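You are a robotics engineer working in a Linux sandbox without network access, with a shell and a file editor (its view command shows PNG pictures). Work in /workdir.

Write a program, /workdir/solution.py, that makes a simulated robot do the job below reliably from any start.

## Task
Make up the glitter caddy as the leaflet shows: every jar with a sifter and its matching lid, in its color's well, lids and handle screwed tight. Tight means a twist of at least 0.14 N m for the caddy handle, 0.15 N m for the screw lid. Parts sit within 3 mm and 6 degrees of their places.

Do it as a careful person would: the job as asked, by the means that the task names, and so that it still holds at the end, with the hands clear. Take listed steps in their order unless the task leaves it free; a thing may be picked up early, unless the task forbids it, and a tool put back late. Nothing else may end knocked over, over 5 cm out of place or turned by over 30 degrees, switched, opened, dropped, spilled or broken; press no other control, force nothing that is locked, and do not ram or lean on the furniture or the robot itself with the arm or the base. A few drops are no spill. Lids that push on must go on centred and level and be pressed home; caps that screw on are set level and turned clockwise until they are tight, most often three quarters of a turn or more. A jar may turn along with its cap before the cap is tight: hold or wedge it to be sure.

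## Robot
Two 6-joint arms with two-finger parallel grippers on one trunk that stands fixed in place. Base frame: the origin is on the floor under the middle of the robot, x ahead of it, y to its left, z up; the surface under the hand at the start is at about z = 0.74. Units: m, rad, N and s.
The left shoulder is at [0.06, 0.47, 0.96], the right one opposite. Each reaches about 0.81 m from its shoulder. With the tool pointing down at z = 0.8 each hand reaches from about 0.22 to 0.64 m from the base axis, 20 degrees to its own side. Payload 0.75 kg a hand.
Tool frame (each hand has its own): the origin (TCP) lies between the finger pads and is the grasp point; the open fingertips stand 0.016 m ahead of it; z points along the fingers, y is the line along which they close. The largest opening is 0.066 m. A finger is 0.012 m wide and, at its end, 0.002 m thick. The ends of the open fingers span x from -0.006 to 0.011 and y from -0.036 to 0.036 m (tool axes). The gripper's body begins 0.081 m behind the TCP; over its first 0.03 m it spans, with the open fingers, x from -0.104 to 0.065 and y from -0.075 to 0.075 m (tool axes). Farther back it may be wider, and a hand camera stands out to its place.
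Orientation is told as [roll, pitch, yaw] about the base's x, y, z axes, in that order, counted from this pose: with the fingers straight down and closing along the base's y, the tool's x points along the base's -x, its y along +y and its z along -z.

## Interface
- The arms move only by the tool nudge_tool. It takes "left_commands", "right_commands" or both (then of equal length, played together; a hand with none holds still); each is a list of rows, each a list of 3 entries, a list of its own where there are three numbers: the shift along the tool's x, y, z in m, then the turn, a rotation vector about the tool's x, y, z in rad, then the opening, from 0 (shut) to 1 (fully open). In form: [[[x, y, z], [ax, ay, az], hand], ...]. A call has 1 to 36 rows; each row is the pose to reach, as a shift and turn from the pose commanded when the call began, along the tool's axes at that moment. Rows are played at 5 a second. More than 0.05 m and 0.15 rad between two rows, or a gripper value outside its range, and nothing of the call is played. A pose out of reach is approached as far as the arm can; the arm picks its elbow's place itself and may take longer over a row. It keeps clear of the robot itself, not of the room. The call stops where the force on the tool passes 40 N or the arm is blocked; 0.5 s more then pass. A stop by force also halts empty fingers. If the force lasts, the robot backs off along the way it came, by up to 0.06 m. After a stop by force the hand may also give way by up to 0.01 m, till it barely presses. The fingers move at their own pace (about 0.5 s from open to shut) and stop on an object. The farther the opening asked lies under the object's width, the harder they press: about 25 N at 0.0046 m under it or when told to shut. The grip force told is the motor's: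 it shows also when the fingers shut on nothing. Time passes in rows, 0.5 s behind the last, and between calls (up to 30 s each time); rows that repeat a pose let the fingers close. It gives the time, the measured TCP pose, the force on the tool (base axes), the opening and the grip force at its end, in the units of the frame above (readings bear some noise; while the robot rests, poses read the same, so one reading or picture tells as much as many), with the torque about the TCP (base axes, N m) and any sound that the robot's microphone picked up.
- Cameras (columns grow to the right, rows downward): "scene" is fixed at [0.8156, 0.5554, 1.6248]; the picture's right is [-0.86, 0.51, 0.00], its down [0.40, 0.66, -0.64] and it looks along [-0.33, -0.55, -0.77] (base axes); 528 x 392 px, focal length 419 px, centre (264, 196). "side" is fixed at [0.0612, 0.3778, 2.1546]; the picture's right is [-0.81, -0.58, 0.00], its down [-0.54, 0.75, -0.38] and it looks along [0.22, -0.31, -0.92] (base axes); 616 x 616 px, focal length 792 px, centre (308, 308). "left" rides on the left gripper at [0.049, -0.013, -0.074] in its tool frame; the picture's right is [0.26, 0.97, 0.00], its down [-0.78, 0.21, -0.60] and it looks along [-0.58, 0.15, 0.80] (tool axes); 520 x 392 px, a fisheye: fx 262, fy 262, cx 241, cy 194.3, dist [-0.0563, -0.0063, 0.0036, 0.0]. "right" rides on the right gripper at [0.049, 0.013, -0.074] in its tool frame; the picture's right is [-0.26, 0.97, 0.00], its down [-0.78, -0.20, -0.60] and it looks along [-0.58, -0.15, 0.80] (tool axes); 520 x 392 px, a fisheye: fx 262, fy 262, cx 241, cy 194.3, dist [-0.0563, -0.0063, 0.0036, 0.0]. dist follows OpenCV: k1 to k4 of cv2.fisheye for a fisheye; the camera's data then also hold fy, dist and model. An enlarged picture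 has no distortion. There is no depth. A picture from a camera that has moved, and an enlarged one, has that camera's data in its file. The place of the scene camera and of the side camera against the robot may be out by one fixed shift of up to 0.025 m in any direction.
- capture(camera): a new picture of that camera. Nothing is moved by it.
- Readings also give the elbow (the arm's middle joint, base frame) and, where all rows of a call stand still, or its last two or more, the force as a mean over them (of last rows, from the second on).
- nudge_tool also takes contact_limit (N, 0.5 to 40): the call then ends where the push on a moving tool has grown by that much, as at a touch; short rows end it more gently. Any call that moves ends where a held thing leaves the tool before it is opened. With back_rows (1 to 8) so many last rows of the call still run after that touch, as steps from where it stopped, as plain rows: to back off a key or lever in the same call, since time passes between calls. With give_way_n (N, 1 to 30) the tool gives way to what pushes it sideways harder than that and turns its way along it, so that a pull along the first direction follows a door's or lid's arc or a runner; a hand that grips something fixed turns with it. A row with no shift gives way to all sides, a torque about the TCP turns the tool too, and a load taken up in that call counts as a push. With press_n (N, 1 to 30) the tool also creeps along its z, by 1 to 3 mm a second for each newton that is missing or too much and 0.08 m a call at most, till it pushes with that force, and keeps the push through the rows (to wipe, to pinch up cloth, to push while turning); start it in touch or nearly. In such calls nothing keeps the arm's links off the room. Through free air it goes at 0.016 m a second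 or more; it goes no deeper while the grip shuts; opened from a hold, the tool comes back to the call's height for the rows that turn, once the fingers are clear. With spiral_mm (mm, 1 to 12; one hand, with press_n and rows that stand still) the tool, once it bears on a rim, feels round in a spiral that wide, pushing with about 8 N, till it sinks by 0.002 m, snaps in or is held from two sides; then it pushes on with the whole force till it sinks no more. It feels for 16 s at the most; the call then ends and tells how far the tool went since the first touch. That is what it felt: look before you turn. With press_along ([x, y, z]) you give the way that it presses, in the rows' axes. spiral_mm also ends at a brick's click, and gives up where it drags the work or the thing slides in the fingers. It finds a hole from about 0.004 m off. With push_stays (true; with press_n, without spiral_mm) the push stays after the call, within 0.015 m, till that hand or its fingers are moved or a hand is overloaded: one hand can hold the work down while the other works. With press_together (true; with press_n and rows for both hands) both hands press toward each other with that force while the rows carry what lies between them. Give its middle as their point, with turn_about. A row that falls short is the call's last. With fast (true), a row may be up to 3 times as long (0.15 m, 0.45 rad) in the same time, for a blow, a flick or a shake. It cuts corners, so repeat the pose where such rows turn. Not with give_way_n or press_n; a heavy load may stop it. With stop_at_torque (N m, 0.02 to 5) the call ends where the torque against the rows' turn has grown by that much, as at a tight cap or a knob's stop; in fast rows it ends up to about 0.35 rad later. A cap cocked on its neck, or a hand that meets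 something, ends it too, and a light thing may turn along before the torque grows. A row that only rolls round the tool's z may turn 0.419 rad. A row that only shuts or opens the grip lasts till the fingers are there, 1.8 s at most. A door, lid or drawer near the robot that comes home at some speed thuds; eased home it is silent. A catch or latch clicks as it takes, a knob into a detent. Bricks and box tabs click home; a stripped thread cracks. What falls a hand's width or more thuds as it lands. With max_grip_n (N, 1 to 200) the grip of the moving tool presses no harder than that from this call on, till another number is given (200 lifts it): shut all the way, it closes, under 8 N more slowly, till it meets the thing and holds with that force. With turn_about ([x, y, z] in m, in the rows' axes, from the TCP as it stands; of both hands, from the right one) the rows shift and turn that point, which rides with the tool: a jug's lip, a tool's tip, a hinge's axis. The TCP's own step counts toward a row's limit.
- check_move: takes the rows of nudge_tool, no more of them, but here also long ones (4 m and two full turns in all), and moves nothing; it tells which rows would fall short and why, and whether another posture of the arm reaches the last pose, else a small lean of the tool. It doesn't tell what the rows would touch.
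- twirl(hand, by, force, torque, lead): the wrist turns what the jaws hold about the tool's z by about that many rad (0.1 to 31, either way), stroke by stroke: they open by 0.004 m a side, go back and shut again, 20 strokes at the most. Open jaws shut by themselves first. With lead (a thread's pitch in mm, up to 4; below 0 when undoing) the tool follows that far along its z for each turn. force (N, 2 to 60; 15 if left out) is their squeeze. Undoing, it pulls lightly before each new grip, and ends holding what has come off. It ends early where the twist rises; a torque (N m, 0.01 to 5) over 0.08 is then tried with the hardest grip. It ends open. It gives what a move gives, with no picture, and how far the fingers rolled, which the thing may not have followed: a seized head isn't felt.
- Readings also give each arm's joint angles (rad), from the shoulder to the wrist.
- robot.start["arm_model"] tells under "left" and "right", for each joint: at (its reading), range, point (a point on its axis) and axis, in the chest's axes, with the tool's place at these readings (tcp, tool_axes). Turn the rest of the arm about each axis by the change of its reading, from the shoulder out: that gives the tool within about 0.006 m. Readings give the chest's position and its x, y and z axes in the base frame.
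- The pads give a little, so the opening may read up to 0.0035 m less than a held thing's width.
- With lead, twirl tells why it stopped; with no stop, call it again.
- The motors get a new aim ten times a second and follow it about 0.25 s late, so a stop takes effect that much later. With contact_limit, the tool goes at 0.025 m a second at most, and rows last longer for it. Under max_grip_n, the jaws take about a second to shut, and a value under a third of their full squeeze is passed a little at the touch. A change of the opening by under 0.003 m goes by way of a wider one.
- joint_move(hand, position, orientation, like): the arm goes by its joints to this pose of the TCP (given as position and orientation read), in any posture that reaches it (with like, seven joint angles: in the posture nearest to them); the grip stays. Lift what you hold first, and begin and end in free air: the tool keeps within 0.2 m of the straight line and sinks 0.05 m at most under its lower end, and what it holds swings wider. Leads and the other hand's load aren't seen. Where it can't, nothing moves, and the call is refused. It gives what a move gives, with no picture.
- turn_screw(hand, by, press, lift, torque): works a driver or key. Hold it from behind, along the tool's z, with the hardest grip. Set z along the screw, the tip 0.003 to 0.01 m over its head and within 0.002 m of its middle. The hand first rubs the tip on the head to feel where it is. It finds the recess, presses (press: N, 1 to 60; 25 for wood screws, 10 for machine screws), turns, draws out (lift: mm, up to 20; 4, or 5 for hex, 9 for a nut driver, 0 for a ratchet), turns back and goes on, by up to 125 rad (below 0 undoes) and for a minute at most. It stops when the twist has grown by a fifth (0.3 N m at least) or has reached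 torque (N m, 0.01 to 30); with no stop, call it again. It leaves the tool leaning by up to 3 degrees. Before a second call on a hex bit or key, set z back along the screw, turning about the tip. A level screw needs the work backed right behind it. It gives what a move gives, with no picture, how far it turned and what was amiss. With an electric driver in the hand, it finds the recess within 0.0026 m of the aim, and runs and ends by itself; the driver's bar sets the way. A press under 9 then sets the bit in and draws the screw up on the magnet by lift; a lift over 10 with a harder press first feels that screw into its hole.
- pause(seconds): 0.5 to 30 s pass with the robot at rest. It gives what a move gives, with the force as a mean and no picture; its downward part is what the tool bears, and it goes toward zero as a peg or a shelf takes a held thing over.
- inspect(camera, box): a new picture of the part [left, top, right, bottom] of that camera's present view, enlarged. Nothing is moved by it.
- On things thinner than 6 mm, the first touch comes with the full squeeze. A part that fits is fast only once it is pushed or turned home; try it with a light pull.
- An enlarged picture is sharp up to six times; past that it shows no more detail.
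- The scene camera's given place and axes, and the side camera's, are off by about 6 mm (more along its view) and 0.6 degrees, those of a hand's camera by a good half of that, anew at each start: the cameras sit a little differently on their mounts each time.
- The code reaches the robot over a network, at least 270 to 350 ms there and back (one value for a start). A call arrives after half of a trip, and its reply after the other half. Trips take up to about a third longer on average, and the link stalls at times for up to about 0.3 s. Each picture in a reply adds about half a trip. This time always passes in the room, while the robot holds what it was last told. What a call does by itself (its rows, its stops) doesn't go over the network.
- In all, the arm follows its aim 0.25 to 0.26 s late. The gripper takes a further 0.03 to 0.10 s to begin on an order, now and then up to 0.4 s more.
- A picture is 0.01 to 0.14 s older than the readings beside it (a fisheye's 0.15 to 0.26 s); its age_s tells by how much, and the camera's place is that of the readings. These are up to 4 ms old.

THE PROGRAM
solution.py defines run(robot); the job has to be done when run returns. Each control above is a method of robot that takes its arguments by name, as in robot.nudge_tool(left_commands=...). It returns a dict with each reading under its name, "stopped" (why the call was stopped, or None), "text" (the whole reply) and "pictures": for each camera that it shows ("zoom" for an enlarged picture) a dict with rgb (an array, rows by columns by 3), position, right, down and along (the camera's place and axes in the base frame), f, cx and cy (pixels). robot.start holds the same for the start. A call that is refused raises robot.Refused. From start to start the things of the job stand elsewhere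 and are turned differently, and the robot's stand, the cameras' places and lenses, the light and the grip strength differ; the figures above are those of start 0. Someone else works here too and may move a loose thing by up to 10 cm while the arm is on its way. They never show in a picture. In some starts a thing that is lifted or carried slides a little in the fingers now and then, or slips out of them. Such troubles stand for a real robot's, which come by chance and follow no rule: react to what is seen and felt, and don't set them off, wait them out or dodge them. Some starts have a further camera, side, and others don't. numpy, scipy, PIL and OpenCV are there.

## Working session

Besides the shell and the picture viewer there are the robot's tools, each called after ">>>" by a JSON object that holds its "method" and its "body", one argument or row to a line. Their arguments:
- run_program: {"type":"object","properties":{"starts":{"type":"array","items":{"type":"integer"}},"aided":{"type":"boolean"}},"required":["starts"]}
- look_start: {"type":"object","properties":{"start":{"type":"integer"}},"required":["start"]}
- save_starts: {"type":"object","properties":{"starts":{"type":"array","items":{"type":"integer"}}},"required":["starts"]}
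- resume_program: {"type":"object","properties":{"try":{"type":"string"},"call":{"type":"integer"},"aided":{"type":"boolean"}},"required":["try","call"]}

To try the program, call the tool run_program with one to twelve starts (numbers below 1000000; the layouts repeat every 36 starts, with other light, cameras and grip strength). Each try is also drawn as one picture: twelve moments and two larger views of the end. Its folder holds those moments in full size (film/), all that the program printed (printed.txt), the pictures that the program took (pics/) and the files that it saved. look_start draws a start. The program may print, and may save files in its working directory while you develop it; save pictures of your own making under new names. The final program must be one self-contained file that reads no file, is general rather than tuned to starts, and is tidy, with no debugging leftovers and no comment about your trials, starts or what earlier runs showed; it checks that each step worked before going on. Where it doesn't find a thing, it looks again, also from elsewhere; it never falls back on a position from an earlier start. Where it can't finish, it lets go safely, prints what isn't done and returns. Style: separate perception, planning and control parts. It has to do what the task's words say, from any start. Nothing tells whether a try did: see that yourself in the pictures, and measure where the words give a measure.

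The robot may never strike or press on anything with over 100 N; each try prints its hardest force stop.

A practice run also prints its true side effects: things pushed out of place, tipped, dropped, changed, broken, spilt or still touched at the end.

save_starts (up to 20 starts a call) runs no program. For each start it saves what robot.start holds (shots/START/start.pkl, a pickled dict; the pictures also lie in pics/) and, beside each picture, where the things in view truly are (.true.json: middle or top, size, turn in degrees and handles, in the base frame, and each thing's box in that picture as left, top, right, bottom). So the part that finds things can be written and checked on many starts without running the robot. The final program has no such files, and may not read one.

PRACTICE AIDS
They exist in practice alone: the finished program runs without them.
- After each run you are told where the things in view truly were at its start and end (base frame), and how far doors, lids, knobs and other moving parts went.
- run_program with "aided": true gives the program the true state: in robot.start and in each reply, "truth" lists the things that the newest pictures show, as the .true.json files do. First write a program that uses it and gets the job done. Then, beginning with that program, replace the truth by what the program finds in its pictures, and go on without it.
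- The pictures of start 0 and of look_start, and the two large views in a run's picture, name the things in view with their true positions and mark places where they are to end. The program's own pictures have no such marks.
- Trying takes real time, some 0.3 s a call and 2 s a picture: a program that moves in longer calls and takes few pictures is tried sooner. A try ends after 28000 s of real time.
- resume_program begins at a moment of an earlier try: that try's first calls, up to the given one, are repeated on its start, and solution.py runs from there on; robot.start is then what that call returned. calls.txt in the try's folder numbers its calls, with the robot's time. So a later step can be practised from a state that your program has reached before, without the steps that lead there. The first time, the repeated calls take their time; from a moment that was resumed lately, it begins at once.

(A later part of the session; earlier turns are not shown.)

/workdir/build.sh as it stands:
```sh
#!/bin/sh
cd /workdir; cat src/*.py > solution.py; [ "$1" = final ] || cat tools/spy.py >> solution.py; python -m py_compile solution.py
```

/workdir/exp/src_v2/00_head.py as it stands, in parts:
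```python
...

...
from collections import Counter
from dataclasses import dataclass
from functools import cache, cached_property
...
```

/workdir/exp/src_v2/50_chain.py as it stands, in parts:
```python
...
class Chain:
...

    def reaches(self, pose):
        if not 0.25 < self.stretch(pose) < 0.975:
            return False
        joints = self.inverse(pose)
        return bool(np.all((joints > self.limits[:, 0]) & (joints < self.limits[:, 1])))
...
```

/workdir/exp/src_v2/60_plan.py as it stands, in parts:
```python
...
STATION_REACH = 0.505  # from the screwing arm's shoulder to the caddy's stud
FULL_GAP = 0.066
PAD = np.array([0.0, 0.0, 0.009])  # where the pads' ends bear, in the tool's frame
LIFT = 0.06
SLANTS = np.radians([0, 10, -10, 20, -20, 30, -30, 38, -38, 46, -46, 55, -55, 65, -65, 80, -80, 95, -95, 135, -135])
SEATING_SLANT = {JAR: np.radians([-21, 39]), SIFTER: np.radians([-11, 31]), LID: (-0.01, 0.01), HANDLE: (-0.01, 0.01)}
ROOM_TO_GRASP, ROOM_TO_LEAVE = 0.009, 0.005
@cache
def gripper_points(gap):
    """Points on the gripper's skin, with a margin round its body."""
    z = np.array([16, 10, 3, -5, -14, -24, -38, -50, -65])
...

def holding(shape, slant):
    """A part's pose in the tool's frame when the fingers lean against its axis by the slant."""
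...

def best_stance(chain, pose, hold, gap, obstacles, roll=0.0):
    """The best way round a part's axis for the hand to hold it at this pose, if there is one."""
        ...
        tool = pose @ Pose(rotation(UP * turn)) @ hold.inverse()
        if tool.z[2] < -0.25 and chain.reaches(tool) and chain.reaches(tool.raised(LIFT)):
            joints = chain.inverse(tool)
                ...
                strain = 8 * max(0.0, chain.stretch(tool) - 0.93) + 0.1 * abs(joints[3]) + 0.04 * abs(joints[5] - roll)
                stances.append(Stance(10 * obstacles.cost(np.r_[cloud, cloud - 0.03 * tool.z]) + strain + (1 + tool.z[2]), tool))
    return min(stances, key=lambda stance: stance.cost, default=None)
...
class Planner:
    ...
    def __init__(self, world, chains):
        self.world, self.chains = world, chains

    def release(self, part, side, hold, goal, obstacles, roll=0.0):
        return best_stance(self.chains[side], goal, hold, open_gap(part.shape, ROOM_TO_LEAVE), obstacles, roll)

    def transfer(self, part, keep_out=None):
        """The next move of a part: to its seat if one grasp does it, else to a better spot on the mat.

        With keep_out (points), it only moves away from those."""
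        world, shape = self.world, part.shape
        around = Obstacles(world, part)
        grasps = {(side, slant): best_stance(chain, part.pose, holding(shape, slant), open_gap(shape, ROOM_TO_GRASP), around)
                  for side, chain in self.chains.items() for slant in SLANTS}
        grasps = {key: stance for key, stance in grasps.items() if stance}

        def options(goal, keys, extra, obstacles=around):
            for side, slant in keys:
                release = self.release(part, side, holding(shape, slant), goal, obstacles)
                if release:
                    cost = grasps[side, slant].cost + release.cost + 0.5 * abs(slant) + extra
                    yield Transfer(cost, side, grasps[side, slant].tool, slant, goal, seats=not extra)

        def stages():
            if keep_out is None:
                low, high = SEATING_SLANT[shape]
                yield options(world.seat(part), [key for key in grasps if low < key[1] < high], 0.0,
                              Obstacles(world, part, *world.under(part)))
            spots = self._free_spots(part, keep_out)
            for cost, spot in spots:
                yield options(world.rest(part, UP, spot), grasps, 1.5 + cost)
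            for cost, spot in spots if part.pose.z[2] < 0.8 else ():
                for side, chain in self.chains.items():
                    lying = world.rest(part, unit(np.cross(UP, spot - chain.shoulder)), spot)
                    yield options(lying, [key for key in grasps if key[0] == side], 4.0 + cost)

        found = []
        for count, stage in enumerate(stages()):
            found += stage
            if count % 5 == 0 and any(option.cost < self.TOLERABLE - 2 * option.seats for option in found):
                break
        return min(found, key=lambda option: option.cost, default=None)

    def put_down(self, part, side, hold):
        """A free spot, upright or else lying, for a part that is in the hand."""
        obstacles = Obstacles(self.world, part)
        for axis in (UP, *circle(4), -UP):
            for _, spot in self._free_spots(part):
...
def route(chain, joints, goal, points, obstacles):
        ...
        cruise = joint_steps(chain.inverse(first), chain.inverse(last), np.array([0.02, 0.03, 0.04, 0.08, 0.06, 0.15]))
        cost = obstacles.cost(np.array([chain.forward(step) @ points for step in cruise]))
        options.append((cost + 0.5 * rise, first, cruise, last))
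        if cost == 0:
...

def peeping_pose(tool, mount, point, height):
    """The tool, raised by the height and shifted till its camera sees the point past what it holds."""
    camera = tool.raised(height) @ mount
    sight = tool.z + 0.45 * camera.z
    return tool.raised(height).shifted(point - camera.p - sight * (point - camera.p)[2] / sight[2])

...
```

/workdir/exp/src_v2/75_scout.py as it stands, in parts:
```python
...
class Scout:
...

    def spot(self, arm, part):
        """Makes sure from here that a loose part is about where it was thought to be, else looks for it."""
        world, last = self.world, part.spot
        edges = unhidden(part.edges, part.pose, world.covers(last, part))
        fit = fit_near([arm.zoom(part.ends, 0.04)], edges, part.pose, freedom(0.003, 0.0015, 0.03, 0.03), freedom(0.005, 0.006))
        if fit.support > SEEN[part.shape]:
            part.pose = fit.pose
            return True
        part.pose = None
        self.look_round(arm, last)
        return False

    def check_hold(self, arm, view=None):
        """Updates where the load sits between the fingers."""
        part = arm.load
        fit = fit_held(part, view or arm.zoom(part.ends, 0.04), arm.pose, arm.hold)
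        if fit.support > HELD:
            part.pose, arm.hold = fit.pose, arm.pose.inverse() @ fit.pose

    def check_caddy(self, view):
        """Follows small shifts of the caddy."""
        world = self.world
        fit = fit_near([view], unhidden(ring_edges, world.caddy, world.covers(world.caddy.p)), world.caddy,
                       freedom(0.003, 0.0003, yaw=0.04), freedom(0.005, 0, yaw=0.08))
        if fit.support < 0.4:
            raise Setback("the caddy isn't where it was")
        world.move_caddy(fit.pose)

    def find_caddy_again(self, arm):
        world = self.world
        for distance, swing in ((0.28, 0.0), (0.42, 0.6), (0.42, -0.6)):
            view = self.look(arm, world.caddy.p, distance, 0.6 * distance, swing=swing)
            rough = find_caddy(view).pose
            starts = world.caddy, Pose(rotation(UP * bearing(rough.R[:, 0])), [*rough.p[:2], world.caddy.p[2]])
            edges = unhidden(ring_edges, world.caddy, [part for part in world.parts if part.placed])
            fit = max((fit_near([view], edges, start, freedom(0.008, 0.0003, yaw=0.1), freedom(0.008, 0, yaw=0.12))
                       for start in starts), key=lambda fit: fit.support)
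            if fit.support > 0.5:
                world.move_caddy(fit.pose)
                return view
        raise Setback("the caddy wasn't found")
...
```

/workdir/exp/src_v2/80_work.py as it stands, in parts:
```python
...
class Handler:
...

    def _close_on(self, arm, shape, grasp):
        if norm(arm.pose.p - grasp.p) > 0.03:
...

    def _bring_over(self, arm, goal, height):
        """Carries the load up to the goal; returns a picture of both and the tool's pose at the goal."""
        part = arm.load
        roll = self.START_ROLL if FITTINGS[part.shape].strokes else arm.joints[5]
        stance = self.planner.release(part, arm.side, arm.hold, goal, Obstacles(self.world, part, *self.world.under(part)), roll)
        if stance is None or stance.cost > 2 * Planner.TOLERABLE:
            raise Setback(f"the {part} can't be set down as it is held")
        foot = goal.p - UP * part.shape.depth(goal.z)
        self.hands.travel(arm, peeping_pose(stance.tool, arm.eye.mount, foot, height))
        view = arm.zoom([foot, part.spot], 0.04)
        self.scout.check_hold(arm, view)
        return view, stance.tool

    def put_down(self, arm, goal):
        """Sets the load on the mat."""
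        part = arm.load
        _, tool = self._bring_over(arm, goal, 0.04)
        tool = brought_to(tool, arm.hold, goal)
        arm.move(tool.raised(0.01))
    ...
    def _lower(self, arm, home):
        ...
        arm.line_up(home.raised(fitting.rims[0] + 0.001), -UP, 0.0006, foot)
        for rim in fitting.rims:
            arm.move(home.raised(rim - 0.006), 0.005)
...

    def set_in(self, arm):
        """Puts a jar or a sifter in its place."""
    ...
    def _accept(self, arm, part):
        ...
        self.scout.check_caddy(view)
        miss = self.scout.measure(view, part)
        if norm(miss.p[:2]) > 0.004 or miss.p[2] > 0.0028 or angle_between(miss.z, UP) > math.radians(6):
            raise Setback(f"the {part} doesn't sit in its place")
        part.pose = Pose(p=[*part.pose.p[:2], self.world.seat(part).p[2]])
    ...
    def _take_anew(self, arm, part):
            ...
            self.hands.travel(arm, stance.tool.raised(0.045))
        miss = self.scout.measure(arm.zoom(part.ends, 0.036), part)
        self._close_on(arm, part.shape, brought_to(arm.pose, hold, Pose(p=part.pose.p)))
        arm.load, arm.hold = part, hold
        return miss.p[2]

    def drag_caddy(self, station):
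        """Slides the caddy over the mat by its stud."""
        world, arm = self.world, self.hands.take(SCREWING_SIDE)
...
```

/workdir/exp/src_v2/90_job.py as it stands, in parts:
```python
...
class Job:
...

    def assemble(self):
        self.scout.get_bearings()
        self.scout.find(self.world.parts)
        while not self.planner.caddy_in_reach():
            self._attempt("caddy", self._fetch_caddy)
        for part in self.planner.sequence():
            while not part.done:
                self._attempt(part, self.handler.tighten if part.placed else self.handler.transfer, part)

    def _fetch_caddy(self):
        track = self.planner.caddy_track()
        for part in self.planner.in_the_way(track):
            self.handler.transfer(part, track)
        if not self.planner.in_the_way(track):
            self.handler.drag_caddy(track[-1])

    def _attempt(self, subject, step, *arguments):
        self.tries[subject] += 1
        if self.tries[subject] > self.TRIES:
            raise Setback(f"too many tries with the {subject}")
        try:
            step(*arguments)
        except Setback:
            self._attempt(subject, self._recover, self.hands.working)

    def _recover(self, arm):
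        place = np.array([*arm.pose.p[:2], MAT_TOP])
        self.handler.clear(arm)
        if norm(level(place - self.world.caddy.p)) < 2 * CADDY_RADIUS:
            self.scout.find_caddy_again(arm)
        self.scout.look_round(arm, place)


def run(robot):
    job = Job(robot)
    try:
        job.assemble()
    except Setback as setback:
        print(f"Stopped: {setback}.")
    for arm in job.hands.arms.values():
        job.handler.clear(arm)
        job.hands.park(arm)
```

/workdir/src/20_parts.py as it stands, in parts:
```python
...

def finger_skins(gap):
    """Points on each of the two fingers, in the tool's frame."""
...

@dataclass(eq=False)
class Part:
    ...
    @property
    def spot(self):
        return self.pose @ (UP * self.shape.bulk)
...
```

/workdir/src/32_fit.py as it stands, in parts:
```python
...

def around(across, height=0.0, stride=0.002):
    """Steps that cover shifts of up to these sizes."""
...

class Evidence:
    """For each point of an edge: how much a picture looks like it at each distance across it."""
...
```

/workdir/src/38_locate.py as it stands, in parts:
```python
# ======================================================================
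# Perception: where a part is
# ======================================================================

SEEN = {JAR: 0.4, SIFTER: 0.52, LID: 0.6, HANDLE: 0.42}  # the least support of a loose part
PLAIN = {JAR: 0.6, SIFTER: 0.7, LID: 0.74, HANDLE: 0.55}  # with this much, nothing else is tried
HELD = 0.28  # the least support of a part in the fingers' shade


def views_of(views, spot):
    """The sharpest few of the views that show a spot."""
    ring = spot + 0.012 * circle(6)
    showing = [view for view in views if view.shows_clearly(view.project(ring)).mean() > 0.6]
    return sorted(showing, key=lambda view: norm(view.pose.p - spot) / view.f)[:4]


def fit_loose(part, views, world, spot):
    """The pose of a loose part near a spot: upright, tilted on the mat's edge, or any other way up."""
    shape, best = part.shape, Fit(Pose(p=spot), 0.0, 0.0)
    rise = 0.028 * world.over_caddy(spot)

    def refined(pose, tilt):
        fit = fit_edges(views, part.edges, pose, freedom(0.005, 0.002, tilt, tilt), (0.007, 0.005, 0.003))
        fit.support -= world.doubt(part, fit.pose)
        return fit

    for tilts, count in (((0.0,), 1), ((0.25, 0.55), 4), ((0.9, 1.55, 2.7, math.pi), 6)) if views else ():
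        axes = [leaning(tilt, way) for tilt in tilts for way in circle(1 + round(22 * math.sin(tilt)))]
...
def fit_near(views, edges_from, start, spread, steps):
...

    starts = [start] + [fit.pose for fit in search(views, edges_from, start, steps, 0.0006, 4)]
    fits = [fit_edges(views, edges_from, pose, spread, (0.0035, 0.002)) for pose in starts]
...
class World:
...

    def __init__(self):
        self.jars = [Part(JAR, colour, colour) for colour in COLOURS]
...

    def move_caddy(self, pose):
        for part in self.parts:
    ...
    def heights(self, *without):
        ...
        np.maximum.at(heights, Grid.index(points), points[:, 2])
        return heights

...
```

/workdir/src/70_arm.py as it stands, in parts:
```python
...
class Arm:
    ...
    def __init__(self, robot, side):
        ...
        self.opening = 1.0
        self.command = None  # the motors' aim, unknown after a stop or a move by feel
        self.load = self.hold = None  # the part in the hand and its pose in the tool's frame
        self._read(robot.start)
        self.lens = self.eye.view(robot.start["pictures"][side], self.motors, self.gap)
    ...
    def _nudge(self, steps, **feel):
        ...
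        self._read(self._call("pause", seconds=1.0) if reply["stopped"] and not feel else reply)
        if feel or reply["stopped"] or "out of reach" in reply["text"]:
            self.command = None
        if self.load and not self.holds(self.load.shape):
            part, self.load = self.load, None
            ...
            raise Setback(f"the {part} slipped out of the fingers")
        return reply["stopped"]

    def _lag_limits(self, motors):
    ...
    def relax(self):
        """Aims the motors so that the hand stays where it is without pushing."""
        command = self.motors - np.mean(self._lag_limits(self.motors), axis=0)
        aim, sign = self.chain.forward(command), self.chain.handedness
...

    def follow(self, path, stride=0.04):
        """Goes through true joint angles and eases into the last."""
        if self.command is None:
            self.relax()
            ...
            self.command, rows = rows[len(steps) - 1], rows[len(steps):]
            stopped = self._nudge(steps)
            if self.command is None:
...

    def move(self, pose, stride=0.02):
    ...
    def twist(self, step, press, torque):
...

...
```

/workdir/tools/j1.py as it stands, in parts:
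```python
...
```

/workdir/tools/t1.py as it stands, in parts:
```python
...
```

```bash
cd /workdir && python - <<'EOF'
exec(open('tools/ed.py').read())
sub('src/38_locate.py','[fit.pose for fit in search(','[pose for _, pose in search(')
EOF
cat > tools/b2.py <<'EOF'
import sys;sys.argv=sys.argv[:1]
exec(open('/workdir/tools/bench.py').read())
X=collections.defaultdict(list)
for c in cases(FULL,kinds=('spot',),shapes=(JAR,LID)):
    p=c['part'];o=Part(LID if p.shape is JAR else JAR,p.paint);st=Pose(p=p.pose.p+UP*(o.shape.length-p.shape.length)/2)
    X[o.shape.name+' on other'].append(fit_near([c['view']],o.edges,st,freedom(.003,.0015,.03,.03),around(.012,.002)).support)
for k,v in X.items(): print(k,np.sort(v)[-8:])
for c in cases(FULL,kinds=('peep',),shapes=(SIFTER,LID)):
    W,p,v=c['W'],c['part'],c['view'];U=W.under(p)[-1]
    if not U.placed or norm(level(U.pose.p-p.pose.p))>.07: continue
    b=[t for t in c['e']['truth'] if 'base' in t['name']][0];R0=rotation([0,0,np.radians(b['yaw']+90)]);T=P_(c['e']['G'])@Pose(R0,np.array(b['centre'])+[0,0,.005]-.0059*R0[:,0])
    f=fit_near([v],unhidden(ring_edges,W.caddy,W.covers(W.caddy.p)),W.caddy,freedom(.003,.0003,0,.04),around(.006));W.move_caddy(f.pose)
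    t=(f.pose@T.inverse())@true_of(c['e'],W,U,U.pose.p)['p']
    g=fit_near([v],W.edges(U),U.pose,freedom(.001,.0003),around(.003,0,.001))
    print(c['run'],c['n'],U.paint,U.shape.name,'caddy %.2f %.2f'%(f.support,f.visible),'prior err',((U.pose.p-t)*1000)[:2].round(1),'fit err',((g.pose.p-t)*1000)[:2].round(1),'%.2f %.2f'%(g.support,g.visible))
EOF
(python tools/bench.py x 2>&1 | cut -c1-260 > /tmp/a0 & python tools/b2.py > /tmp/a1 2>&1; wait; cat /tmp/a0 /tmp/a1)
```

```text
('handle', 'hold') 4 err50/90 0.2 0.3 sup [0.72 0.72 0.74] neg [0. 0.] 
('handle', 'peep') 4 err50/90 0.1 0.3 sup [0.71 0.73 0.79] neg [0. 0.] 
('handle', 'spot') 2 err50/90 0.2 0.4 sup [0.78 0.79 0.82] neg [0.16 0.16] 
('jar', 'hold') 38 err50/90 0.2 2.1 sup [0.42 0.52 0.72] neg [0. 0.] 022_7#259:2.0/0.65 023_7#253:4.7/0.73 023_18#181:2.4/0.48 023_18#200:13.6/0.51 023_23#176:5.0/0.80
('jar', 'peep') 37 err50/90 0.1 1.8 sup [0.27 0.37 0.7 ] neg [0. 0.] 023_9#159:2.2/0.56 023_9#225:6.1/0.28 023_10#178:2.7/0.27 023_23#179:4.8/0.33
('jar', 'seated') 21 err50/90 0.6 1.2 sup [0.42 0.64 0.76] neg [0.3  0.39] 023_7#268:1.8/0.73 023_18#192:2.8/0.42
('jar', 'spot') 49 err50/90 0.2 0.9 sup [0.55 0.68 0.79] neg [0.1  0.22] 023_10#127:1.8/0.79
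('lid', 'hold') 15 err50/90 0.1 0.2 sup [0.82 0.82 0.94] neg [0. 0.] 
('lid', 'peep') 16 err50/90 0.2 0.5 sup [0.76 0.86 0.91] neg [0. 0.] 
('lid', 'seated') 25 err50/90 0.2 0.4 sup [0.71 0.74 0.8 ] neg [0.31 0.36] 
('lid', 'spot') 21 err50/90 0.2 0.3 sup [0.91 0.91 0.95] neg [0.19 0.24] 
('sifter', 'hold') 21 err50/90 0.3 1.1 sup [0.75 0.81 0.88] neg [0. 0.] 
('sifter', 'peep') 22 err50/90 0.3 1.2 sup [0.52 0.74 0.88] neg [0. 0.] 022_18#264:1.9/0.77 023_7#333:2.4/0.87
('sifter', 'seated') 14 err50/90 0.3 0.4 sup [0.69 0.75 0.84] neg [0.28 0.46] 
('sifter', 'spot') 26 err50/90 0.3 0.6 sup [0.87 0.91 1.02] neg [0.23 0.38] 
315 50.201605670999996
lid on other [0.56 0.56 0.57 0.57 0.57 0.6  0.6  0.67]
jar on other [0.24 0.25 0.27 0.27 0.28 0.28 0.29 0.37]
022_start18 212 purple jar caddy 0.81 0.62 prior err [-0.9 -1. ] fit err [-0.7 -1. ] 0.43 1.00
022_start18 228 pink jar caddy 0.79 0.64 prior err [-1.1  0.3] fit err [-0.8 -0.5] 0.61 1.00
022_start18 245 blue jar caddy 0.83 0.72 prior err [-0.6  0.1] fit err [-0.4 -0.5] 0.60 1.00
022_start18 264 gold jar caddy 0.85 0.49 prior err [-0.3  0.4] fit err [-0.2  0.2] 0.37 1.00
022_start18 282 green jar caddy 0.87 0.86 prior err [-0.6 -0.3] fit err [-0.8  0.1] 0.42 0.94
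022_start18 344 white sifter caddy 0.84 0.80 prior err [-0.2  0.3] fit err [-0.1 -0. ] 0.88 1.00
022_start18 351 white sifter caddy 0.82 0.78 prior err [ 1.9 -0. ] fit err [ 0.7 -0.2] 0.77 1.00
022_start18 359 white sifter caddy 0.83 0.80 prior err [-0.3  0.8] fit err [0.1 0.3] 0.92 1.00
022_start18 365 white sifter caddy 0.82 0.78 prior err [1.  0.3] fit err [1.  0.4] 0.90 1.00
022_start18 374 white sifter caddy 0.74 0.73 prior err [-1.1 -1.6] fit err [ 0.5 -0.3] 0.94 1.00
023_start7 333 purple jar caddy 0.86 0.64 prior err [0.5 0.6] fit err [0. 0.] 0.50 0.95
023_start7 360 purple jar caddy 0.84 0.65 prior err [ 0.1 -0.9] fit err [-0.  -0.1] 0.59 0.98
023_start7 383 pink jar caddy 0.77 0.64 prior err [0.4 0.5] fit err [-0.4  0.2] 0.62 1.00
023_start7 445 blue jar caddy 0.87 0.71 prior err [ 0.  -0.9] fit err [-0.7 -0.2] 0.54 0.83
023_start7 467 gold jar caddy 0.88 0.65 prior err [ 1.1 -0.9] fit err [ 0.4 -0.1] 0.65 0.98
023_start9 245 purple jar caddy 0.84 0.59 prior err [ 1.  -1.3] fit err [ 0.3 -1. ] 0.48 0.74
023_start9 263 pink jar caddy 0.80 0.62 prior err [ 0.9 -0.8] fit err [-0.   0.1] 0.50 0.91
023_start9 283 blue jar caddy 0.87 0.59 prior err [ 0.8 -1.3] fit err [ 0.1 -0.4] 0.60 1.00
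023_start9 306 gold jar caddy 0.79 0.55 prior err [ 0.5 -0.4] fit err [-0.   0.1] 0.33 0.97
023_start9 317 gold jar caddy 0.84 0.62 prior err [-0.  -1.1] fit err [-0.9 -0.1] 0.44 0.89
023_start9 334 green jar caddy 0.88 0.72 prior err [-0.2 -0.9] fit err [-0.7 -0.4] 0.37 0.74
023_start9 356 white sifter caddy 0.86 0.54 prior err [-0.4 -0.5] fit err [-0.8 -0.6] 0.90 1.00
023_start9 364 white sifter caddy 0.85 0.56 prior err [-0.7  1.4] fit err [-0.   0.2] 0.87 1.00
023_start9 405 white sifter caddy 0.87 0.78 prior err [-0.1 -0.4] fit err [-0.  -0.6] 0.92 1.00
023_start9 448 white sifter caddy 0.86 0.66 prior err [1.1 0.3] fit err [0.9 0. ] 0.84 1.00
023_start9 553 white sifter caddy 0.88 0.63 prior err [ 0.3 -0.3] fit err [ 0.3 -0.6] 0.98 1.00
023_start18 222 purple jar caddy 0.82 0.58 prior err [-0.7 -0.2] fit err [-1.2 -0.4] 0.47 1.00
023_start18 238 pink jar caddy 0.79 0.65 prior err [ 0.7 -1.8] fit err [ 0.  -0.9] 0.63 1.00
023_start18 260 blue jar caddy 0.83 0.70 prior err [ 0.3 -0.7] fit err [-0.5  0.1] 0.52 0.97
023_start18 279 gold jar caddy 0.82 0.68 prior err [-0.  -0.1] fit err [-0.3  0.3] 0.30 1.00
023_start18 296 green jar caddy 0.82 0.75 prior err [-0.6 -0.3] fit err [-0.6 -0.1] 0.36 1.00
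023_start18 331 white sifter caddy 0.85 0.66 prior err [ 0.3 -0. ] fit err [ 0.2 -0.2] 0.91 1.00
023_start18 375 white sifter caddy 0.86 0.76 prior err [-0.1 -0.6] fit err [-0.2 -0.5] 0.96 1.00
023_start18 421 white sifter caddy 0.84 0.66 prior err [-0.3 -0.3] fit err [-0.4 -0.3] 0.94 1.00
023_start18 504 white sifter caddy 0.86 0.61 prior err [-0.7  0. ] fit err [-0.3 -0.1] 1.03 1.00
```

```bash
cd /workdir && cat > tools/b3.py <<'EOF'
import sys;want=sys.argv[1:];sys.argv=sys.argv[:1]
exec(open('/workdir/tools/bench.py').read())
ims=[]
for w in want:
    r,n=w.split('#');r=r.replace('_','_start')
    for c in cases([r]):
        if c['n']==int(n):
            p=c['part'];f=fit_held(p,c['view'],c['tool'],c['hold']) if c['kind'] in('hold','peep') else reference(c)
            ims.append(crop(c['view'],p.shape,p.paint,f.pose,300,'%s %.2f'%(w,f.support),.045));print(w,c['kind'],(c['true']['p']-f.pose.p)*1000,c['true']['tilt'],np.degrees(angle_between(f.pose.z,UP)))
mont(ims,'view/a.png',5)
EOF
python tools/b3.py 023_18#200 023_9#225 023_10#178 023_23#176 023_23#179
```

```text
023_18#200 hold [ 0.18  0.38 -1.4 ] 1 2.486364199192532
023_9#225 peep [ 0.73 -0.24  0.95] 1 1.0027307936348135
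023_10#178 peep [-1.04  0.81 -1.64] 1 0.6899125504612321
023_23#176 hold [-1.07 -3.01 -3.11] 1 1.661210762284626
023_23#179 peep [0.5  5.7  6.47] 2 15.958977368758879
```

View /workdir/view/a.png

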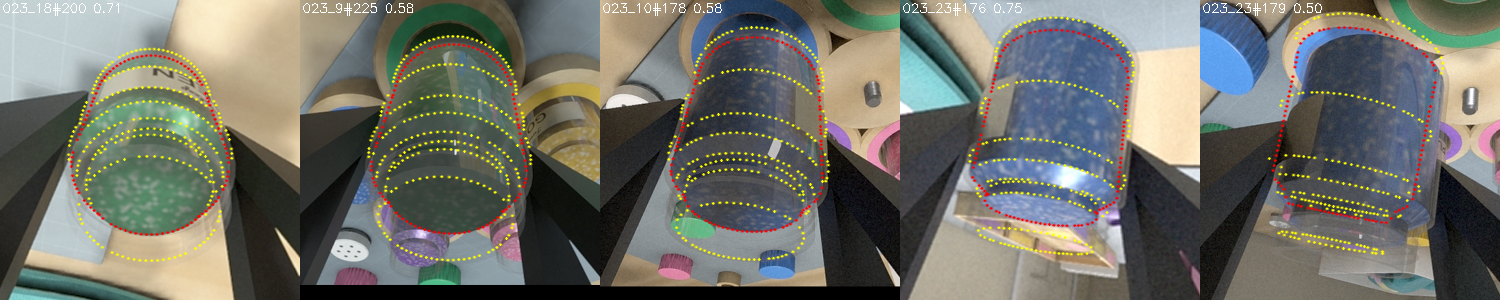

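```bash
cd /workdir && grep -n "#17[2-9]\|#18[0-6]" runs/023_start23/log.txt | cut -c1-170; cat > /tmp/t.py <<'EOF'
import sys;sys.argv=sys.argv[:1]
exec(open('/workdir/tools/bench.py').read())
prev=None
for c in cases(FULL,kinds=('hold','peep')):
    h=c['tool'].inverse()@c['true']['p']*1000
    if c['kind']=='peep' and prev and prev[0]==c['e']['load']:
        d=h-prev[1]
        if norm(d)>3.5: print(c['run'],c['n'],c['part'].shape.name,prev[1],d,'world',c['tool'].R@d,'gap %.1f %.1f'%(prev[2]*1000,c['e']['gap']*1000),prev[3]['tilt'],c['true']['tilt'])
    prev=(c['e']['load'],h,c['e']['gap'],c['true'])
EOF
python /tmp/t.py
```

```text
240:  #172 nudge l 4  t330 [592.2 308.8 796.6] q6 -1.84 F [-5  2  3] Tz 0.19 gap 62.6/0  
242:  #173 nudge l 4  t332 [595.6 314.3 789.2] q6 -1.84 F [-7  3  2] Tz 0.17 gap 62.6/0  
243:  #174 nudge l 2  t334 [597.2 314.  789.6] q6 -1.84 F [-10   5   3] Tz -0.10 gap 42.7/33  
244:  #175 nudge l 6  t336 [594.3 313.8 844. ] q6 -1.76 F [ 2 -1 -5] Tz -0.16 gap 42.7/33  
245:  #176 zoom ['pick', 'check_hold']
247:  #177 nudge l 16  t341 [357.7 -74.2 876.2] q6 -0.20 F [  5 -11  -3] Tz -0.01 gap 42.7/33  
248:  #178 nudge l 4  t342 [334.6 -92.9 862.2] q6 -0.11 F [ 0 -1  4] Tz 0.05 gap 42.7/33  
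249:  #179 zoom ['insert', '_bring_over']
252:  #180 nudge l 5  t345 [ 362.1 -140.7  855.6] q6 -0.07 F [-5 12  1] Tz -0.04 gap 42.7/33  
253:  #181 nudge l 5  t347 [ 363.8 -140.7  819.9] q6 -0.07 F [-2  1  3] Tz 0.03 gap 42.7/33  
254:  #182 nudge l 3  t348 [ 364.  -141.2  816.4] q6 -0.08 F [-6 12  2] Tz -0.01 gap 42.7/33  
255:  #183 nudge l 3  t350 [ 363.2 -142.   815.6] q6 -0.08 F [ 3 -5 -1] Tz -0.02 gap 42.7/33  
256:  #184 nudge l 2  t351 [ 363.7 -141.7  815.2] q6 -0.08 F [ 4 -7  0] Tz 0.04 gap 42.7/33  
258:  #185 nudge l 6  t353 [ 364.1 -142.7  808.4] q6 -0.08 F [-3  8  4] Tz 0.03 gap 42.7/33  
259:  #186 nudge l 5  t355 [ 364.7 -146.5  806.4] q6 -0.09 F [0 0 6] Tz 0.03 gap 42.7/33  
023_start7 125 lid [-0.4  -1.26  9.63] [0.6  1.89 3.91] world [ 0.09 -1.96 -3.92] gap 43.2 43.2 1 2
023_start9 159 jar [-0.9   1.16  9.95] [ 1.11 -1.91  2.84] world [-1.05 -1.66 -3.01] gap 42.5 42.5 0 1
023_start9 206 jar [0.92 0.96 6.83] [-2.78 -1.99  3.12] world [ 1.82 -3.31 -2.68] gap 42.2 42.2 16 1
023_start23 86 lid [0.3  1.37 7.93] [ 0.15 -3.48  2.22] world [ 0.16  3.47 -2.25] gap 44.0 44.0 1 1
023_start23 179 jar [ 3.02 -1.54 14.17] [ 0.46  3.29 -2.8 ] world [1.84 3.37 2.02] gap 42.7 42.7 1 2
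```

```bash
cd /workdir && cat > tools/b4.py <<'EOF'
"""hold -> peep chain for jars: foot error of the carried hold and of the peep's refit"""
import sys;sys.argv=sys.argv[:1]
exec(open('/workdir/tools/bench.py').read())
hold=None;R=[]
for c in cases(FULL,kinds=('hold','peep'),shapes=(JAR,SIFTER)):
    p,v,T,W=c['part'],c['view'],c['tool'],c['W'];foot=-UP*p.shape.length/2
    if c['kind']=='hold': f=fit_held(p,v,T,c['hold']);hold=T.inverse()@f.pose;s0=f.support;continue
    if norm(level(p.pose.p-W.caddy.p))>.14 or c['true']['tilt']>3: continue
    b=[t for t in c['e']['truth'] if 'base' in t['name']][0];R0=rotation([0,0,np.radians(b['yaw']+90)]);TC=P_(c['e']['G'])@Pose(R0,np.array(b['centre'])+[0,0,.005]-.0059*R0[:,0])
    g=fit_near([v],unhidden(ring_edges,W.caddy,W.covers(W.caddy.p)),W.caddy,freedom(.003,.0003,0,.04),around(.006));t=(g.pose@TC.inverse())@c['true']['p']
    f=fit_held(p,v,T,hold);f0=fit_edges([v],p.edges,T@hold,freedom(.0002,.0002),(.002,))
    e0,e1=[norm(level(P@foot-t))*1000 for P in(T@hold,f.pose)];R.append((p.shape is JAR,e0,e1))
    if max(e0,e1)>1.7 or f0.support<.45: print(c['run'],c['n'],p.paint,p.shape.name,'hold %.2f err %.1f | same %.2f | refit %.2f err %.1f'%(s0,e0,f0.support,f.support,e1),c['true']['tilt'])
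R=np.array(R)
for k in(1,0): print(np.percentile(R[R[:,0]==k,1:],[50,90,100],axis=0).T)
EOF
python tools/b4.py
```

```text
022_start18 111 pink jar hold 0.75 err 2.8 | same 0.25 | refit 0.53 err 0.6 1
022_start18 190 green jar hold 0.80 err 0.7 | same 0.39 | refit 0.79 err 1.0 0
022_start7 171 purple jar hold 0.69 err 0.7 | same 0.17 | refit 0.69 err 0.4 1
022_start7 245 gold jar hold 0.64 err 1.6 | same 0.45 | refit 0.76 err 1.0 1
023_start7 215 pink jar hold 0.69 err 1.0 | same 0.36 | refit 0.62 err 0.3 1
023_start7 256 blue jar hold 0.72 err 2.4 | same 0.29 | refit 0.33 err 2.7 3
023_start7 279 gold jar hold 0.68 err 1.8 | same 0.47 | refit 0.79 err 0.6 2
023_start7 297 green jar hold 0.67 err 1.8 | same 0.29 | refit 0.77 err 0.3 1
023_start7 309 green jar hold 0.67 err 2.1 | same 0.30 | refit 0.80 err 0.3 1
023_start7 333 white sifter hold 0.90 err 1.4 | same 0.77 | refit 0.88 err 2.9 2
023_start7 467 white sifter hold 1.08 err 3.1 | same 0.13 | refit 0.72 err 1.9 2
023_start9 139 purple jar hold 0.53 err 2.6 | same 0.14 | refit 0.30 err 1.0 2
023_start9 159 pink jar hold 0.82 err 2.2 | same 0.11 | refit 0.53 err 1.2 1
023_start9 206 gold jar hold 0.67 err 2.0 | same 0.24 | refit 0.77 err 0.4 1
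023_start9 263 white sifter hold 0.86 err 1.5 | same 0.23 | refit 0.87 err 0.5 1
023_start9 283 white sifter hold 0.77 err 2.7 | same 0.59 | refit 0.75 err 1.4 3
023_start10 178 blue jar hold 0.72 err 1.8 | same 0.19 | refit 0.55 err 0.7 1
023_start18 183 gold jar hold 0.50 err 0.8 | same 0.27 | refit 0.76 err 1.6 0
023_start18 202 green jar hold 0.71 err 1.9 | same 0.35 | refit 0.85 err 0.6 1
023_start23 120 purple jar hold 0.47 err 0.3 | same 0.40 | refit 0.62 err 0.5 0
023_start23 179 blue jar hold 0.75 err 7.0 | same 0.09 | refit 0.50 err 2.6 2
[[1.31 2.37 6.98]
 [0.69 1.29 2.72]]
[[0.94 1.75 3.1 ]
 [0.77 1.66 2.87]]
```

```bash
cd /workdir && python - <<'EOF'
exec(open('tools/ed.py').read())
# gripper shape moves next to the parts
between('src/60_plan.py','@cache\ndef gripper_points','def holding','')
sub('src/60_plan.py','''FULL_GAP = 0.066
PAD = np.array([0.0, 0.0, 0.009])  # where the pads' ends bear, in the tool's frame
LIFT = 0.06
''','''LIFT = 0.06
STAND_OFF = Pose(p=[0.0, 0.0, -0.065])  # from a grasp to where the hand has a last look
''')
between('src/20_parts.py','def finger_skins','@dataclass(eq=False)','')
open('src/22_gripper.py','w').write('''# ======================================================================
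# The gripper
# ======================================================================

FULL_GAP = 0.066
PAD = np.array([0.0, 0.0, 0.009])  # where the pads' ends bear, in the tool's frame


def finger_skins(gap):
    """Points on each of the two fingers, in the tool's frame."""
    z = np.array([16.5, 10, 3, -5, -14, -24, -38, -55])
    back, front, thickness = (np.interp(-z, [-16.5, 38, 55], sizes) for sizes in ([-5, -22, -26], [7, 24, 27], [2.5, 22, 22]))
    return np.array([np.concatenate([np.c_[x, side * (gap * 500 + depth * thickness), z]
                                     for x in (back, (back + front) / 2, front) for depth in (0, 1)]) for side in (-1, 1)]) / 1000


@cache
def gripper_points(gap):
    """Points on the gripper's skin, with a margin round its body."""
    rail = itertools.product((-25, 0, 25), range(-80, 81, 16), (-74, -105))
    camera = itertools.product((40, 70), (-25, 0, 25), (-64, -90))
    housing = itertools.product((-115, -95, -75, -55, -35), (-36, -12, 12, 36), (-99, -150))
    wrist = itertools.product((-35, 35), (-35, 0, 35), (-150, -200))
    return np.concatenate([*finger_skins(gap), np.array([*rail, *camera, *housing, *wrist]) / 1000])


''')
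sub('src/50_chain.py','''    def reaches(self, pose):
        if not 0.25 < self.stretch(pose) < 0.975:
            return False
''','''    def meets_body(self, pose):
        """Whether the gripper would come too near the beam that carries the arms, or its own shoulder."""
        x, y, z = (pose @ gripper_points(FULL_GAP) - self.shoulder).T
        beam = np.hypot(np.maximum(x - 0.115, 0), np.maximum(z + 0.14, 0)) < 0.018
        return bool(np.any(beam | ((np.hypot(x, y) < 0.08) & (z < 0.03))))

    def reaches(self, pose):
        if not 0.25 < self.stretch(pose) < 0.975 or self.meets_body(pose):
            return False
''')
sub('src/60_plan.py','''        if tool.z[2] < -0.25 and chain.reaches(tool) and chain.reaches(tool.raised(LIFT)):''',
'''        if tool.z[2] < -0.25 and all(map(chain.reaches, (tool, tool.raised(LIFT), tool @ STAND_OFF))):''')
sub('src/60_plan.py','def best_stance(chain, pose, hold, gap, obstacles, roll=0.0):','def best_stance(chain, pose, hold, gap, obstacles, roll=0.0, failed=()):')
sub('src/60_plan.py','''                stances.append(Stance(''','''                strain += 0.7 * sum(norm(tool.step_to(other) * [10, 10, 10, 1, 1, 1]) < 0.3 for other in failed)
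                stances.append(Stance(''')
sub('src/60_plan.py','''        self.world, self.chains = world, chains
''','''        self.world, self.chains = world, chains
        self.failed = []  # the grasps that were tried since the last one that held
''')
sub('src/60_plan.py','''        around = Obstacles(world, part)
        grasps = {(side, slant): best_stance(chain, part.pose, holding(shape, slant), open_gap(shape, ROOM_TO_GRASP), around)
''','''        others, gap = Obstacles(world, part), open_gap(shape, ROOM_TO_GRASP)
        grasps = {(side, slant): best_stance(chain, part.pose, holding(shape, slant), gap, others, failed=self.failed)
''')
sub('src/60_plan.py','obstacles=around):','obstacles=others):')
sub('src/60_plan.py','(UP, *circle(4), -UP)','(UP, *circle(4), -UP, part.pose.z)')
sub('src/60_plan.py','''        cost = obstacles.cost(np.array([chain.forward(step) @ points for step in cruise]))
''','''        poses = [chain.forward(step) for step in cruise]
        cost = obstacles.cost(np.array([pose @ points for pose in poses])) + any(map(chain.meets_body, poses))
''')
sub('src/60_plan.py','''def peeping_pose(tool, mount, point, height):
    """The tool, raised by the height and shifted till its camera sees the point past what it holds."""
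    camera = tool.raised(height) @ mount
    sight = tool.z + 0.45 * camera.z
''','''def peeping_pose(tool, mount, point, height, closeness):
    """The tool, raised by the height and shifted till its camera sees the point past what it holds."""
    camera = tool.raised(height) @ mount
    sight = tool.z + closeness * camera.z
''')

# arm
sub('src/70_arm.py','''        self.command = None  # the motors' aim, unknown after a stop or a move by feel
''','''        self.command = None  # the motors' aim
        self.adrift = True  # the aim is lost after a stop or a move by feel
''')
sub('src/70_arm.py','''            self.command = None
            raise Setback(f"the robot refused''','''            self.adrift = True
            raise Setback(f"the robot refused''')
sub('src/70_arm.py','''        if feel or reply["stopped"] or "out of reach" in reply["text"]:
            self.command = None
''','''        stopped = reply["stopped"] or ("a pose was out of reach" if "out of reach" in reply["text"] else "")
        self.adrift |= bool(feel or stopped)
''')
sub('src/70_arm.py','''        return reply["stopped"]
''','''        return stopped
''')
between('src/70_arm.py','''        command = self.motors - np.mean(''','''    def follow''','''        self.command = self.motors - np.mean(self._lag_limits(self.motors), axis=0)
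        aim, sign = self.chain.forward(self.command), self.chain.handedness
        with suppress(Setback):  # refused close to the robot's body; the next move tries again
            reply = self._call("joint_move", hand=self.side, position=aim.p.tolist(),
                               orientation=Rotation.from_matrix(aim.R @ TOOL_DOWN).as_euler("xyz").tolist(),
                               like=np.insert(self.command * [sign, 1, 1, sign, 1, sign], 2, 0.0).tolist())
            self._read(reply)
            self.adrift = bool(reply["stopped"])

''')
s=open('src/70_arm.py').read()
s=s.replace('''            stopped = self._nudge(steps)
            if self.command is None:
                raise Setback(stopped or f"a pose was out of the {self.side} arm's reach")
''','''            if stopped := self._nudge(steps):
                raise Setback(stopped)
''').replace('if self.command is None:','if self.adrift:').replace('"torque" in (stopped or "")','"torque" in stopped')
open('src/70_arm.py','w').write(s)
sub('src/00_head.py','from dataclasses','from contextlib import suppress\nfrom dataclasses')

# locate
between('src/38_locate.py','SEEN = {','PLAIN','''SEEN = {JAR: 0.38, SIFTER: 0.52, LID: 0.63, HANDLE: 0.42}  # the least support of a loose part
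''')
sub('src/38_locate.py','''    def move_caddy(self, pose):''','''    def sits(self, part):
        """Whether a part is in its place, as far as a picture can tell."""
        miss = self.seat(part).inverse() @ part.pose
        return norm(miss.p[:2]) < 0.004 and miss.p[2] < (0.006 if part.shape is JAR else 0.0028) and miss.z[2] > math.cos(0.11)

    def move_caddy(self, pose):''')

# scout
between('src/75_scout.py','    def spot(self',None,'''    def spot(self, arm, part):
        """Makes sure from close by how a loose part lies."""
        world, views = self.world, [arm.zoom(part.ends, 0.04)]
        fit = fit_near(views, world.edges(part), part.pose, freedom(0.003, 0.0015, 0.03, 0.03), around(0.008, 0.002))
        if fit.support < 1.1 * PLAIN[part.shape] or world.on_edge(part, fit.pose):
            fit = max(fit, fit_loose(part, views, world, part.spot), key=lambda fit: fit.worth)
        self._update(part, fit, 1.15)

    @staticmethod
    def _update(part, fit, strictness):
        if fit.support < strictness * SEEN[part.shape]:
            part.pose, part.placed, part.done = None, False, False
            raise Setback(f"the {part} isn't where it was")
        part.pose = fit.pose

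    def check_hold(self, arm, view=None):
        """Updates where the load sits between the fingers; True if it is plainly about where it was."""
        part, before = arm.load, arm.load.ends
        fit = fit_held(part, view or arm.zoom(part.ends, 0.04), arm.pose, arm.hold)
        if fit.support > HELD:
            part.pose, arm.hold = fit.pose, arm.pose.inverse() @ fit.pose
        return fit.support > SEEN[part.shape] and max(map(norm, part.ends - before)) < 0.005

    def check_caddy(self, view):
        """Follows small shifts of the caddy."""
        world = self.world
        fit = fit_near([view], unhidden(ring_edges, world.caddy, world.covers(world.caddy.p)), world.caddy,
                       freedom(0.003, 0.0003, yaw=0.04), around(0.006, yaw=0.08))
        if fit.support < 0.45:
            raise Setback("the caddy isn't where it was")
        world.move_caddy(fit.pose)

    def find_caddy_again(self, arm):
        world = self.world
        for distance, swing in ((0.28, 0.0), (0.42, 0.6), (0.42, -0.6)):
            view = self.look(arm, world.caddy.p, distance, 0.6 * distance, swing=swing)
            rough = find_caddy(view).pose
            starts = world.caddy, Pose(rotation(UP * bearing(rough.R[:, 0])), [*rough.p[:2], world.caddy.p[2]])
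            edges = unhidden(ring_edges, world.caddy, [part for part in world.parts if part.placed])
            fit = max((fit_near([view], edges, start, freedom(0.008, 0.0003, yaw=0.1), around(0.012, yaw=0.12))
                       for start in starts), key=lambda fit: fit.support)
            if fit.support > 0.55:
                world.move_caddy(fit.pose)
                return
        raise Setback("the caddy wasn't found")

    def centre(self, view, part):
        """Updates where a part stands within the play of its seat."""
        fit = fit_near([view], self.world.edges(part), part.pose, freedom(0.001, 0.0003), around(0.003, stride=0.001))
        fit.pose = Pose(p=[*fit.pose.p[:2], part.pose.p[2]])
        if part.shape is not JAR:
            self._update(part, fit, 0.9)
        elif fit.support > HELD:
            part.pose = fit.pose

    def measure(self, view, part):
        """Updates the pose of a part that has been let go at its seat; it may stand high or askew."""
        fit = fit_near([view], self.world.edges(part), Pose(p=part.pose.p), freedom(0.002, 0.003, 0.04), around(0.006, 0.008))
        self._update(part, fit, 0.9)


''')
between('src/32_fit.py','def around(','class Evidence','''def around(across, height=0.0, stride=0.002, yaw=0.0):
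    """Steps that cover shifts, and turns about the vertical, of up to these sizes."""
    strides = stride * np.array([1, 1, 1, 1, 1, 20])
    counts = np.rint(np.array([across, across, height, 0, 0, yaw]) / strides).astype(int)
    return lattice(*((step, -count, count) for step, count in zip(np.diag(strides), counts)))


''')

# work
between('src/80_work.py','    def transfer(self','    def _close_on','''    def transfer(self, part, keep_out=None):
        """Takes a part to its seat or, where one grasp can't do that, to a better spot."""
        self.scout.find([part])
        if not part.pose:
            raise Setback(f"the {part} wasn't found")
        if keep_out is None and self.world.sits(part):
            part.placed, part.done = True, not FITTINGS[part.shape].strokes
            return
        arm, plan = self.pick(part, keep_out)
        if not plan.seats:
            self.put_down(arm, plan.goal)
        elif FITTINGS[part.shape].strokes:
            self.start_thread(arm)
        else:
            self.set_in(arm)

    def pick(self, part, keep_out):
        """Looks at a part from close by, twice if it doesn't lie as planned for, then grasps and lifts it."""
        for _ in range(2):
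            plan, expected = self.planner.transfer(part, keep_out), part.pose
            if plan is None:
                raise Setback(f"the {part} is out of reach")
            arm = self.hands.take(plan.side)
            arm.opening = 1.0
            self.planner.failed.append(plan.grasp)
            self.hands.travel(arm, plan.grasp @ STAND_OFF @ Pose(p=[0.02 * (plan.grasp.z[2] < -0.95), 0, 0]))
            self.scout.spot(arm, part)
            if norm(part.pose.p - expected.p) < 0.01 and angle_between(part.pose.z, expected.z) < 0.1:
                break
            self.planner.failed.pop()
        self._close_on(arm, part.shape, brought_to(plan.grasp, holding(part.shape, plan.slant), part.pose))
        arm.load, arm.hold = part, centred(arm.pose.inverse() @ part.pose, part.shape)
        arm.move(arm.pose.raised(LIFT))
        self.planner.failed.clear()
        self.scout.check_hold(arm)
        return arm, plan

''')
between('src/80_work.py','    def _bring_over','    def put_down','''    def _bring_over(self, arm, goal, height):
        """Carries the load up to the goal, and looks at it again if it has slid on the way.

        Returns a picture of both and the tool's pose at the goal."""
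        part = arm.load
        foot, obstacles = goal.p - UP * part.shape.depth(goal.z), Obstacles(self.world, part, *self.world.under(part))
        for closeness in (0.45, 0.15, 0.3):
            roll = self.START_ROLL if FITTINGS[part.shape].strokes else arm.joints[5]
            stance = self.planner.release(part, arm.side, arm.hold, goal, obstacles, roll)
            if stance is None or stance.cost > 2 * Planner.TOLERABLE:
                raise Setback(f"the {part} can't be set down as it is held")
            self.hands.travel(arm, peeping_pose(stance.tool, arm.eye.mount, foot, height, closeness))
            view = arm.zoom([foot, part.spot], 0.04)
            if self.scout.check_hold(arm, view):
                break
        return view, stance.tool

''')
between('src/80_work.py','        for rim in fitting.rims:','    def set_in','''        aims = [(rim - 0.006, rim - 0.002) for rim in fitting.rims]
        for aim, limit in aims + [(fitting.rest, fitting.rest + 0.005)] * (fitting.rest < aims[-1][0] - 0.002):
            arm.move(home.raised(aim), 0.005)
            if arm.pose.p[2] - home.p[2] > limit:
                arm.move(home.raised(fitting.rims[0] + 0.01))
                return False
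        return True

''')
sub('src/80_work.py','''        miss = self.scout.measure(view, part)
        if norm(miss.p[:2]) > 0.004 or miss.p[2] > 0.0028 or angle_between(miss.z, UP) > math.radians(6):
''','''        self.scout.measure(view, part)
        if not self.world.sits(part):
''')
sub('src/80_work.py','''        miss = self.scout.measure(arm.zoom(part.ends, 0.036), part)
''','''        self.scout.measure(arm.zoom(part.ends, 0.036), part)
        height = part.pose.p[2] - self.world.seat(part).p[2]
        if height > FITTINGS[part.shape].rest + 0.003:
            part.placed = False
            arm.move(arm.pose.raised(LIFT))
            raise Setback(f"the {part} hasn't caught its thread")
''')
sub('src/80_work.py','return miss.p[2]','return height')

between('src/90_job.py','    TRIES','    def __init__','''    TRIES = 16  # steps and recoveries for each part, and for the caddy

''')
between('src/90_job.py','    def assemble','    def _fetch_caddy','''    def assemble(self):
        while self.world.mat is None:
            self._attempt("first look", self.scout.get_bearings)
        self._attempt("first look", self.scout.find, self.world.parts)
        self._keep_caddy_in_reach()
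        sequence = self.planner.sequence()
        while part := next((part for part in sequence if not part.done), None):
            self._keep_caddy_in_reach()
            self._attempt(part, self.handler.tighten if part.placed else self.handler.transfer, part)

    def wind_up(self):
        """Puts down whatever is still held and takes the hands away."""
        for step in (self.handler.clear, self.hands.park):
            for _ in range(3):
                with suppress(Setback):
                    step(self.hands.working)
                    break

    def _keep_caddy_in_reach(self):
        while not self.planner.caddy_in_reach():
            self._attempt("caddy", self._fetch_caddy)

''')
between('src/90_job.py','    def _recover',None,'''    def _recover(self, arm):
        place = np.array([*arm.pose.p[:2], MAT_TOP])
        self.handler.clear(arm)
        if self.world.mat:
            if norm(level(place - self.world.caddy.p)) < 2 * CADDY_RADIUS:
                self.scout.find_caddy_again(arm)
            self.scout.look_round(arm, place)


def run(robot):
    job = Job(robot)
    try:
        job.assemble()
    except Setback as setback:
        print(f"Stopped: {setback}. Not done:", ", ".join(str(part) for part in job.world.parts if not part.done))
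    finally:
        job.wind_up()
''')
# spy
sub('tools/spy.py',"log(' spot', r, _sup()","log(' spot', _sup()")
sub('tools/spy.py',"p.shape.name, _sup(), _ps(r), _true","p.shape.name, _sup(), _ps(s.world.seat(p).inverse() @ p.pose), _true")
between('tools/spy.py',"_wrap(Handler, 'pick'","_wrap(Handler, 'insert'","""_wrap(Planner, 'transfer', after=lambda T, s, p, *k: T and log('PICK t%.0f' % _spy.t, p.paint, p, _ps(p.pose), T.side, 'cost %.1f slant %.0f' % (T.cost, np.degrees(T.slant)), 'seat' if T.seats else _ps(T.goal)))
_wrap(globals(), 'fit_loose', after=lambda r, p, v, *a: len(v) == 1 and log('  # loose %.2f' % r.support, _ps(r.pose)))
""")
EOF
./build.sh && echo ok
```

```text
ok
```

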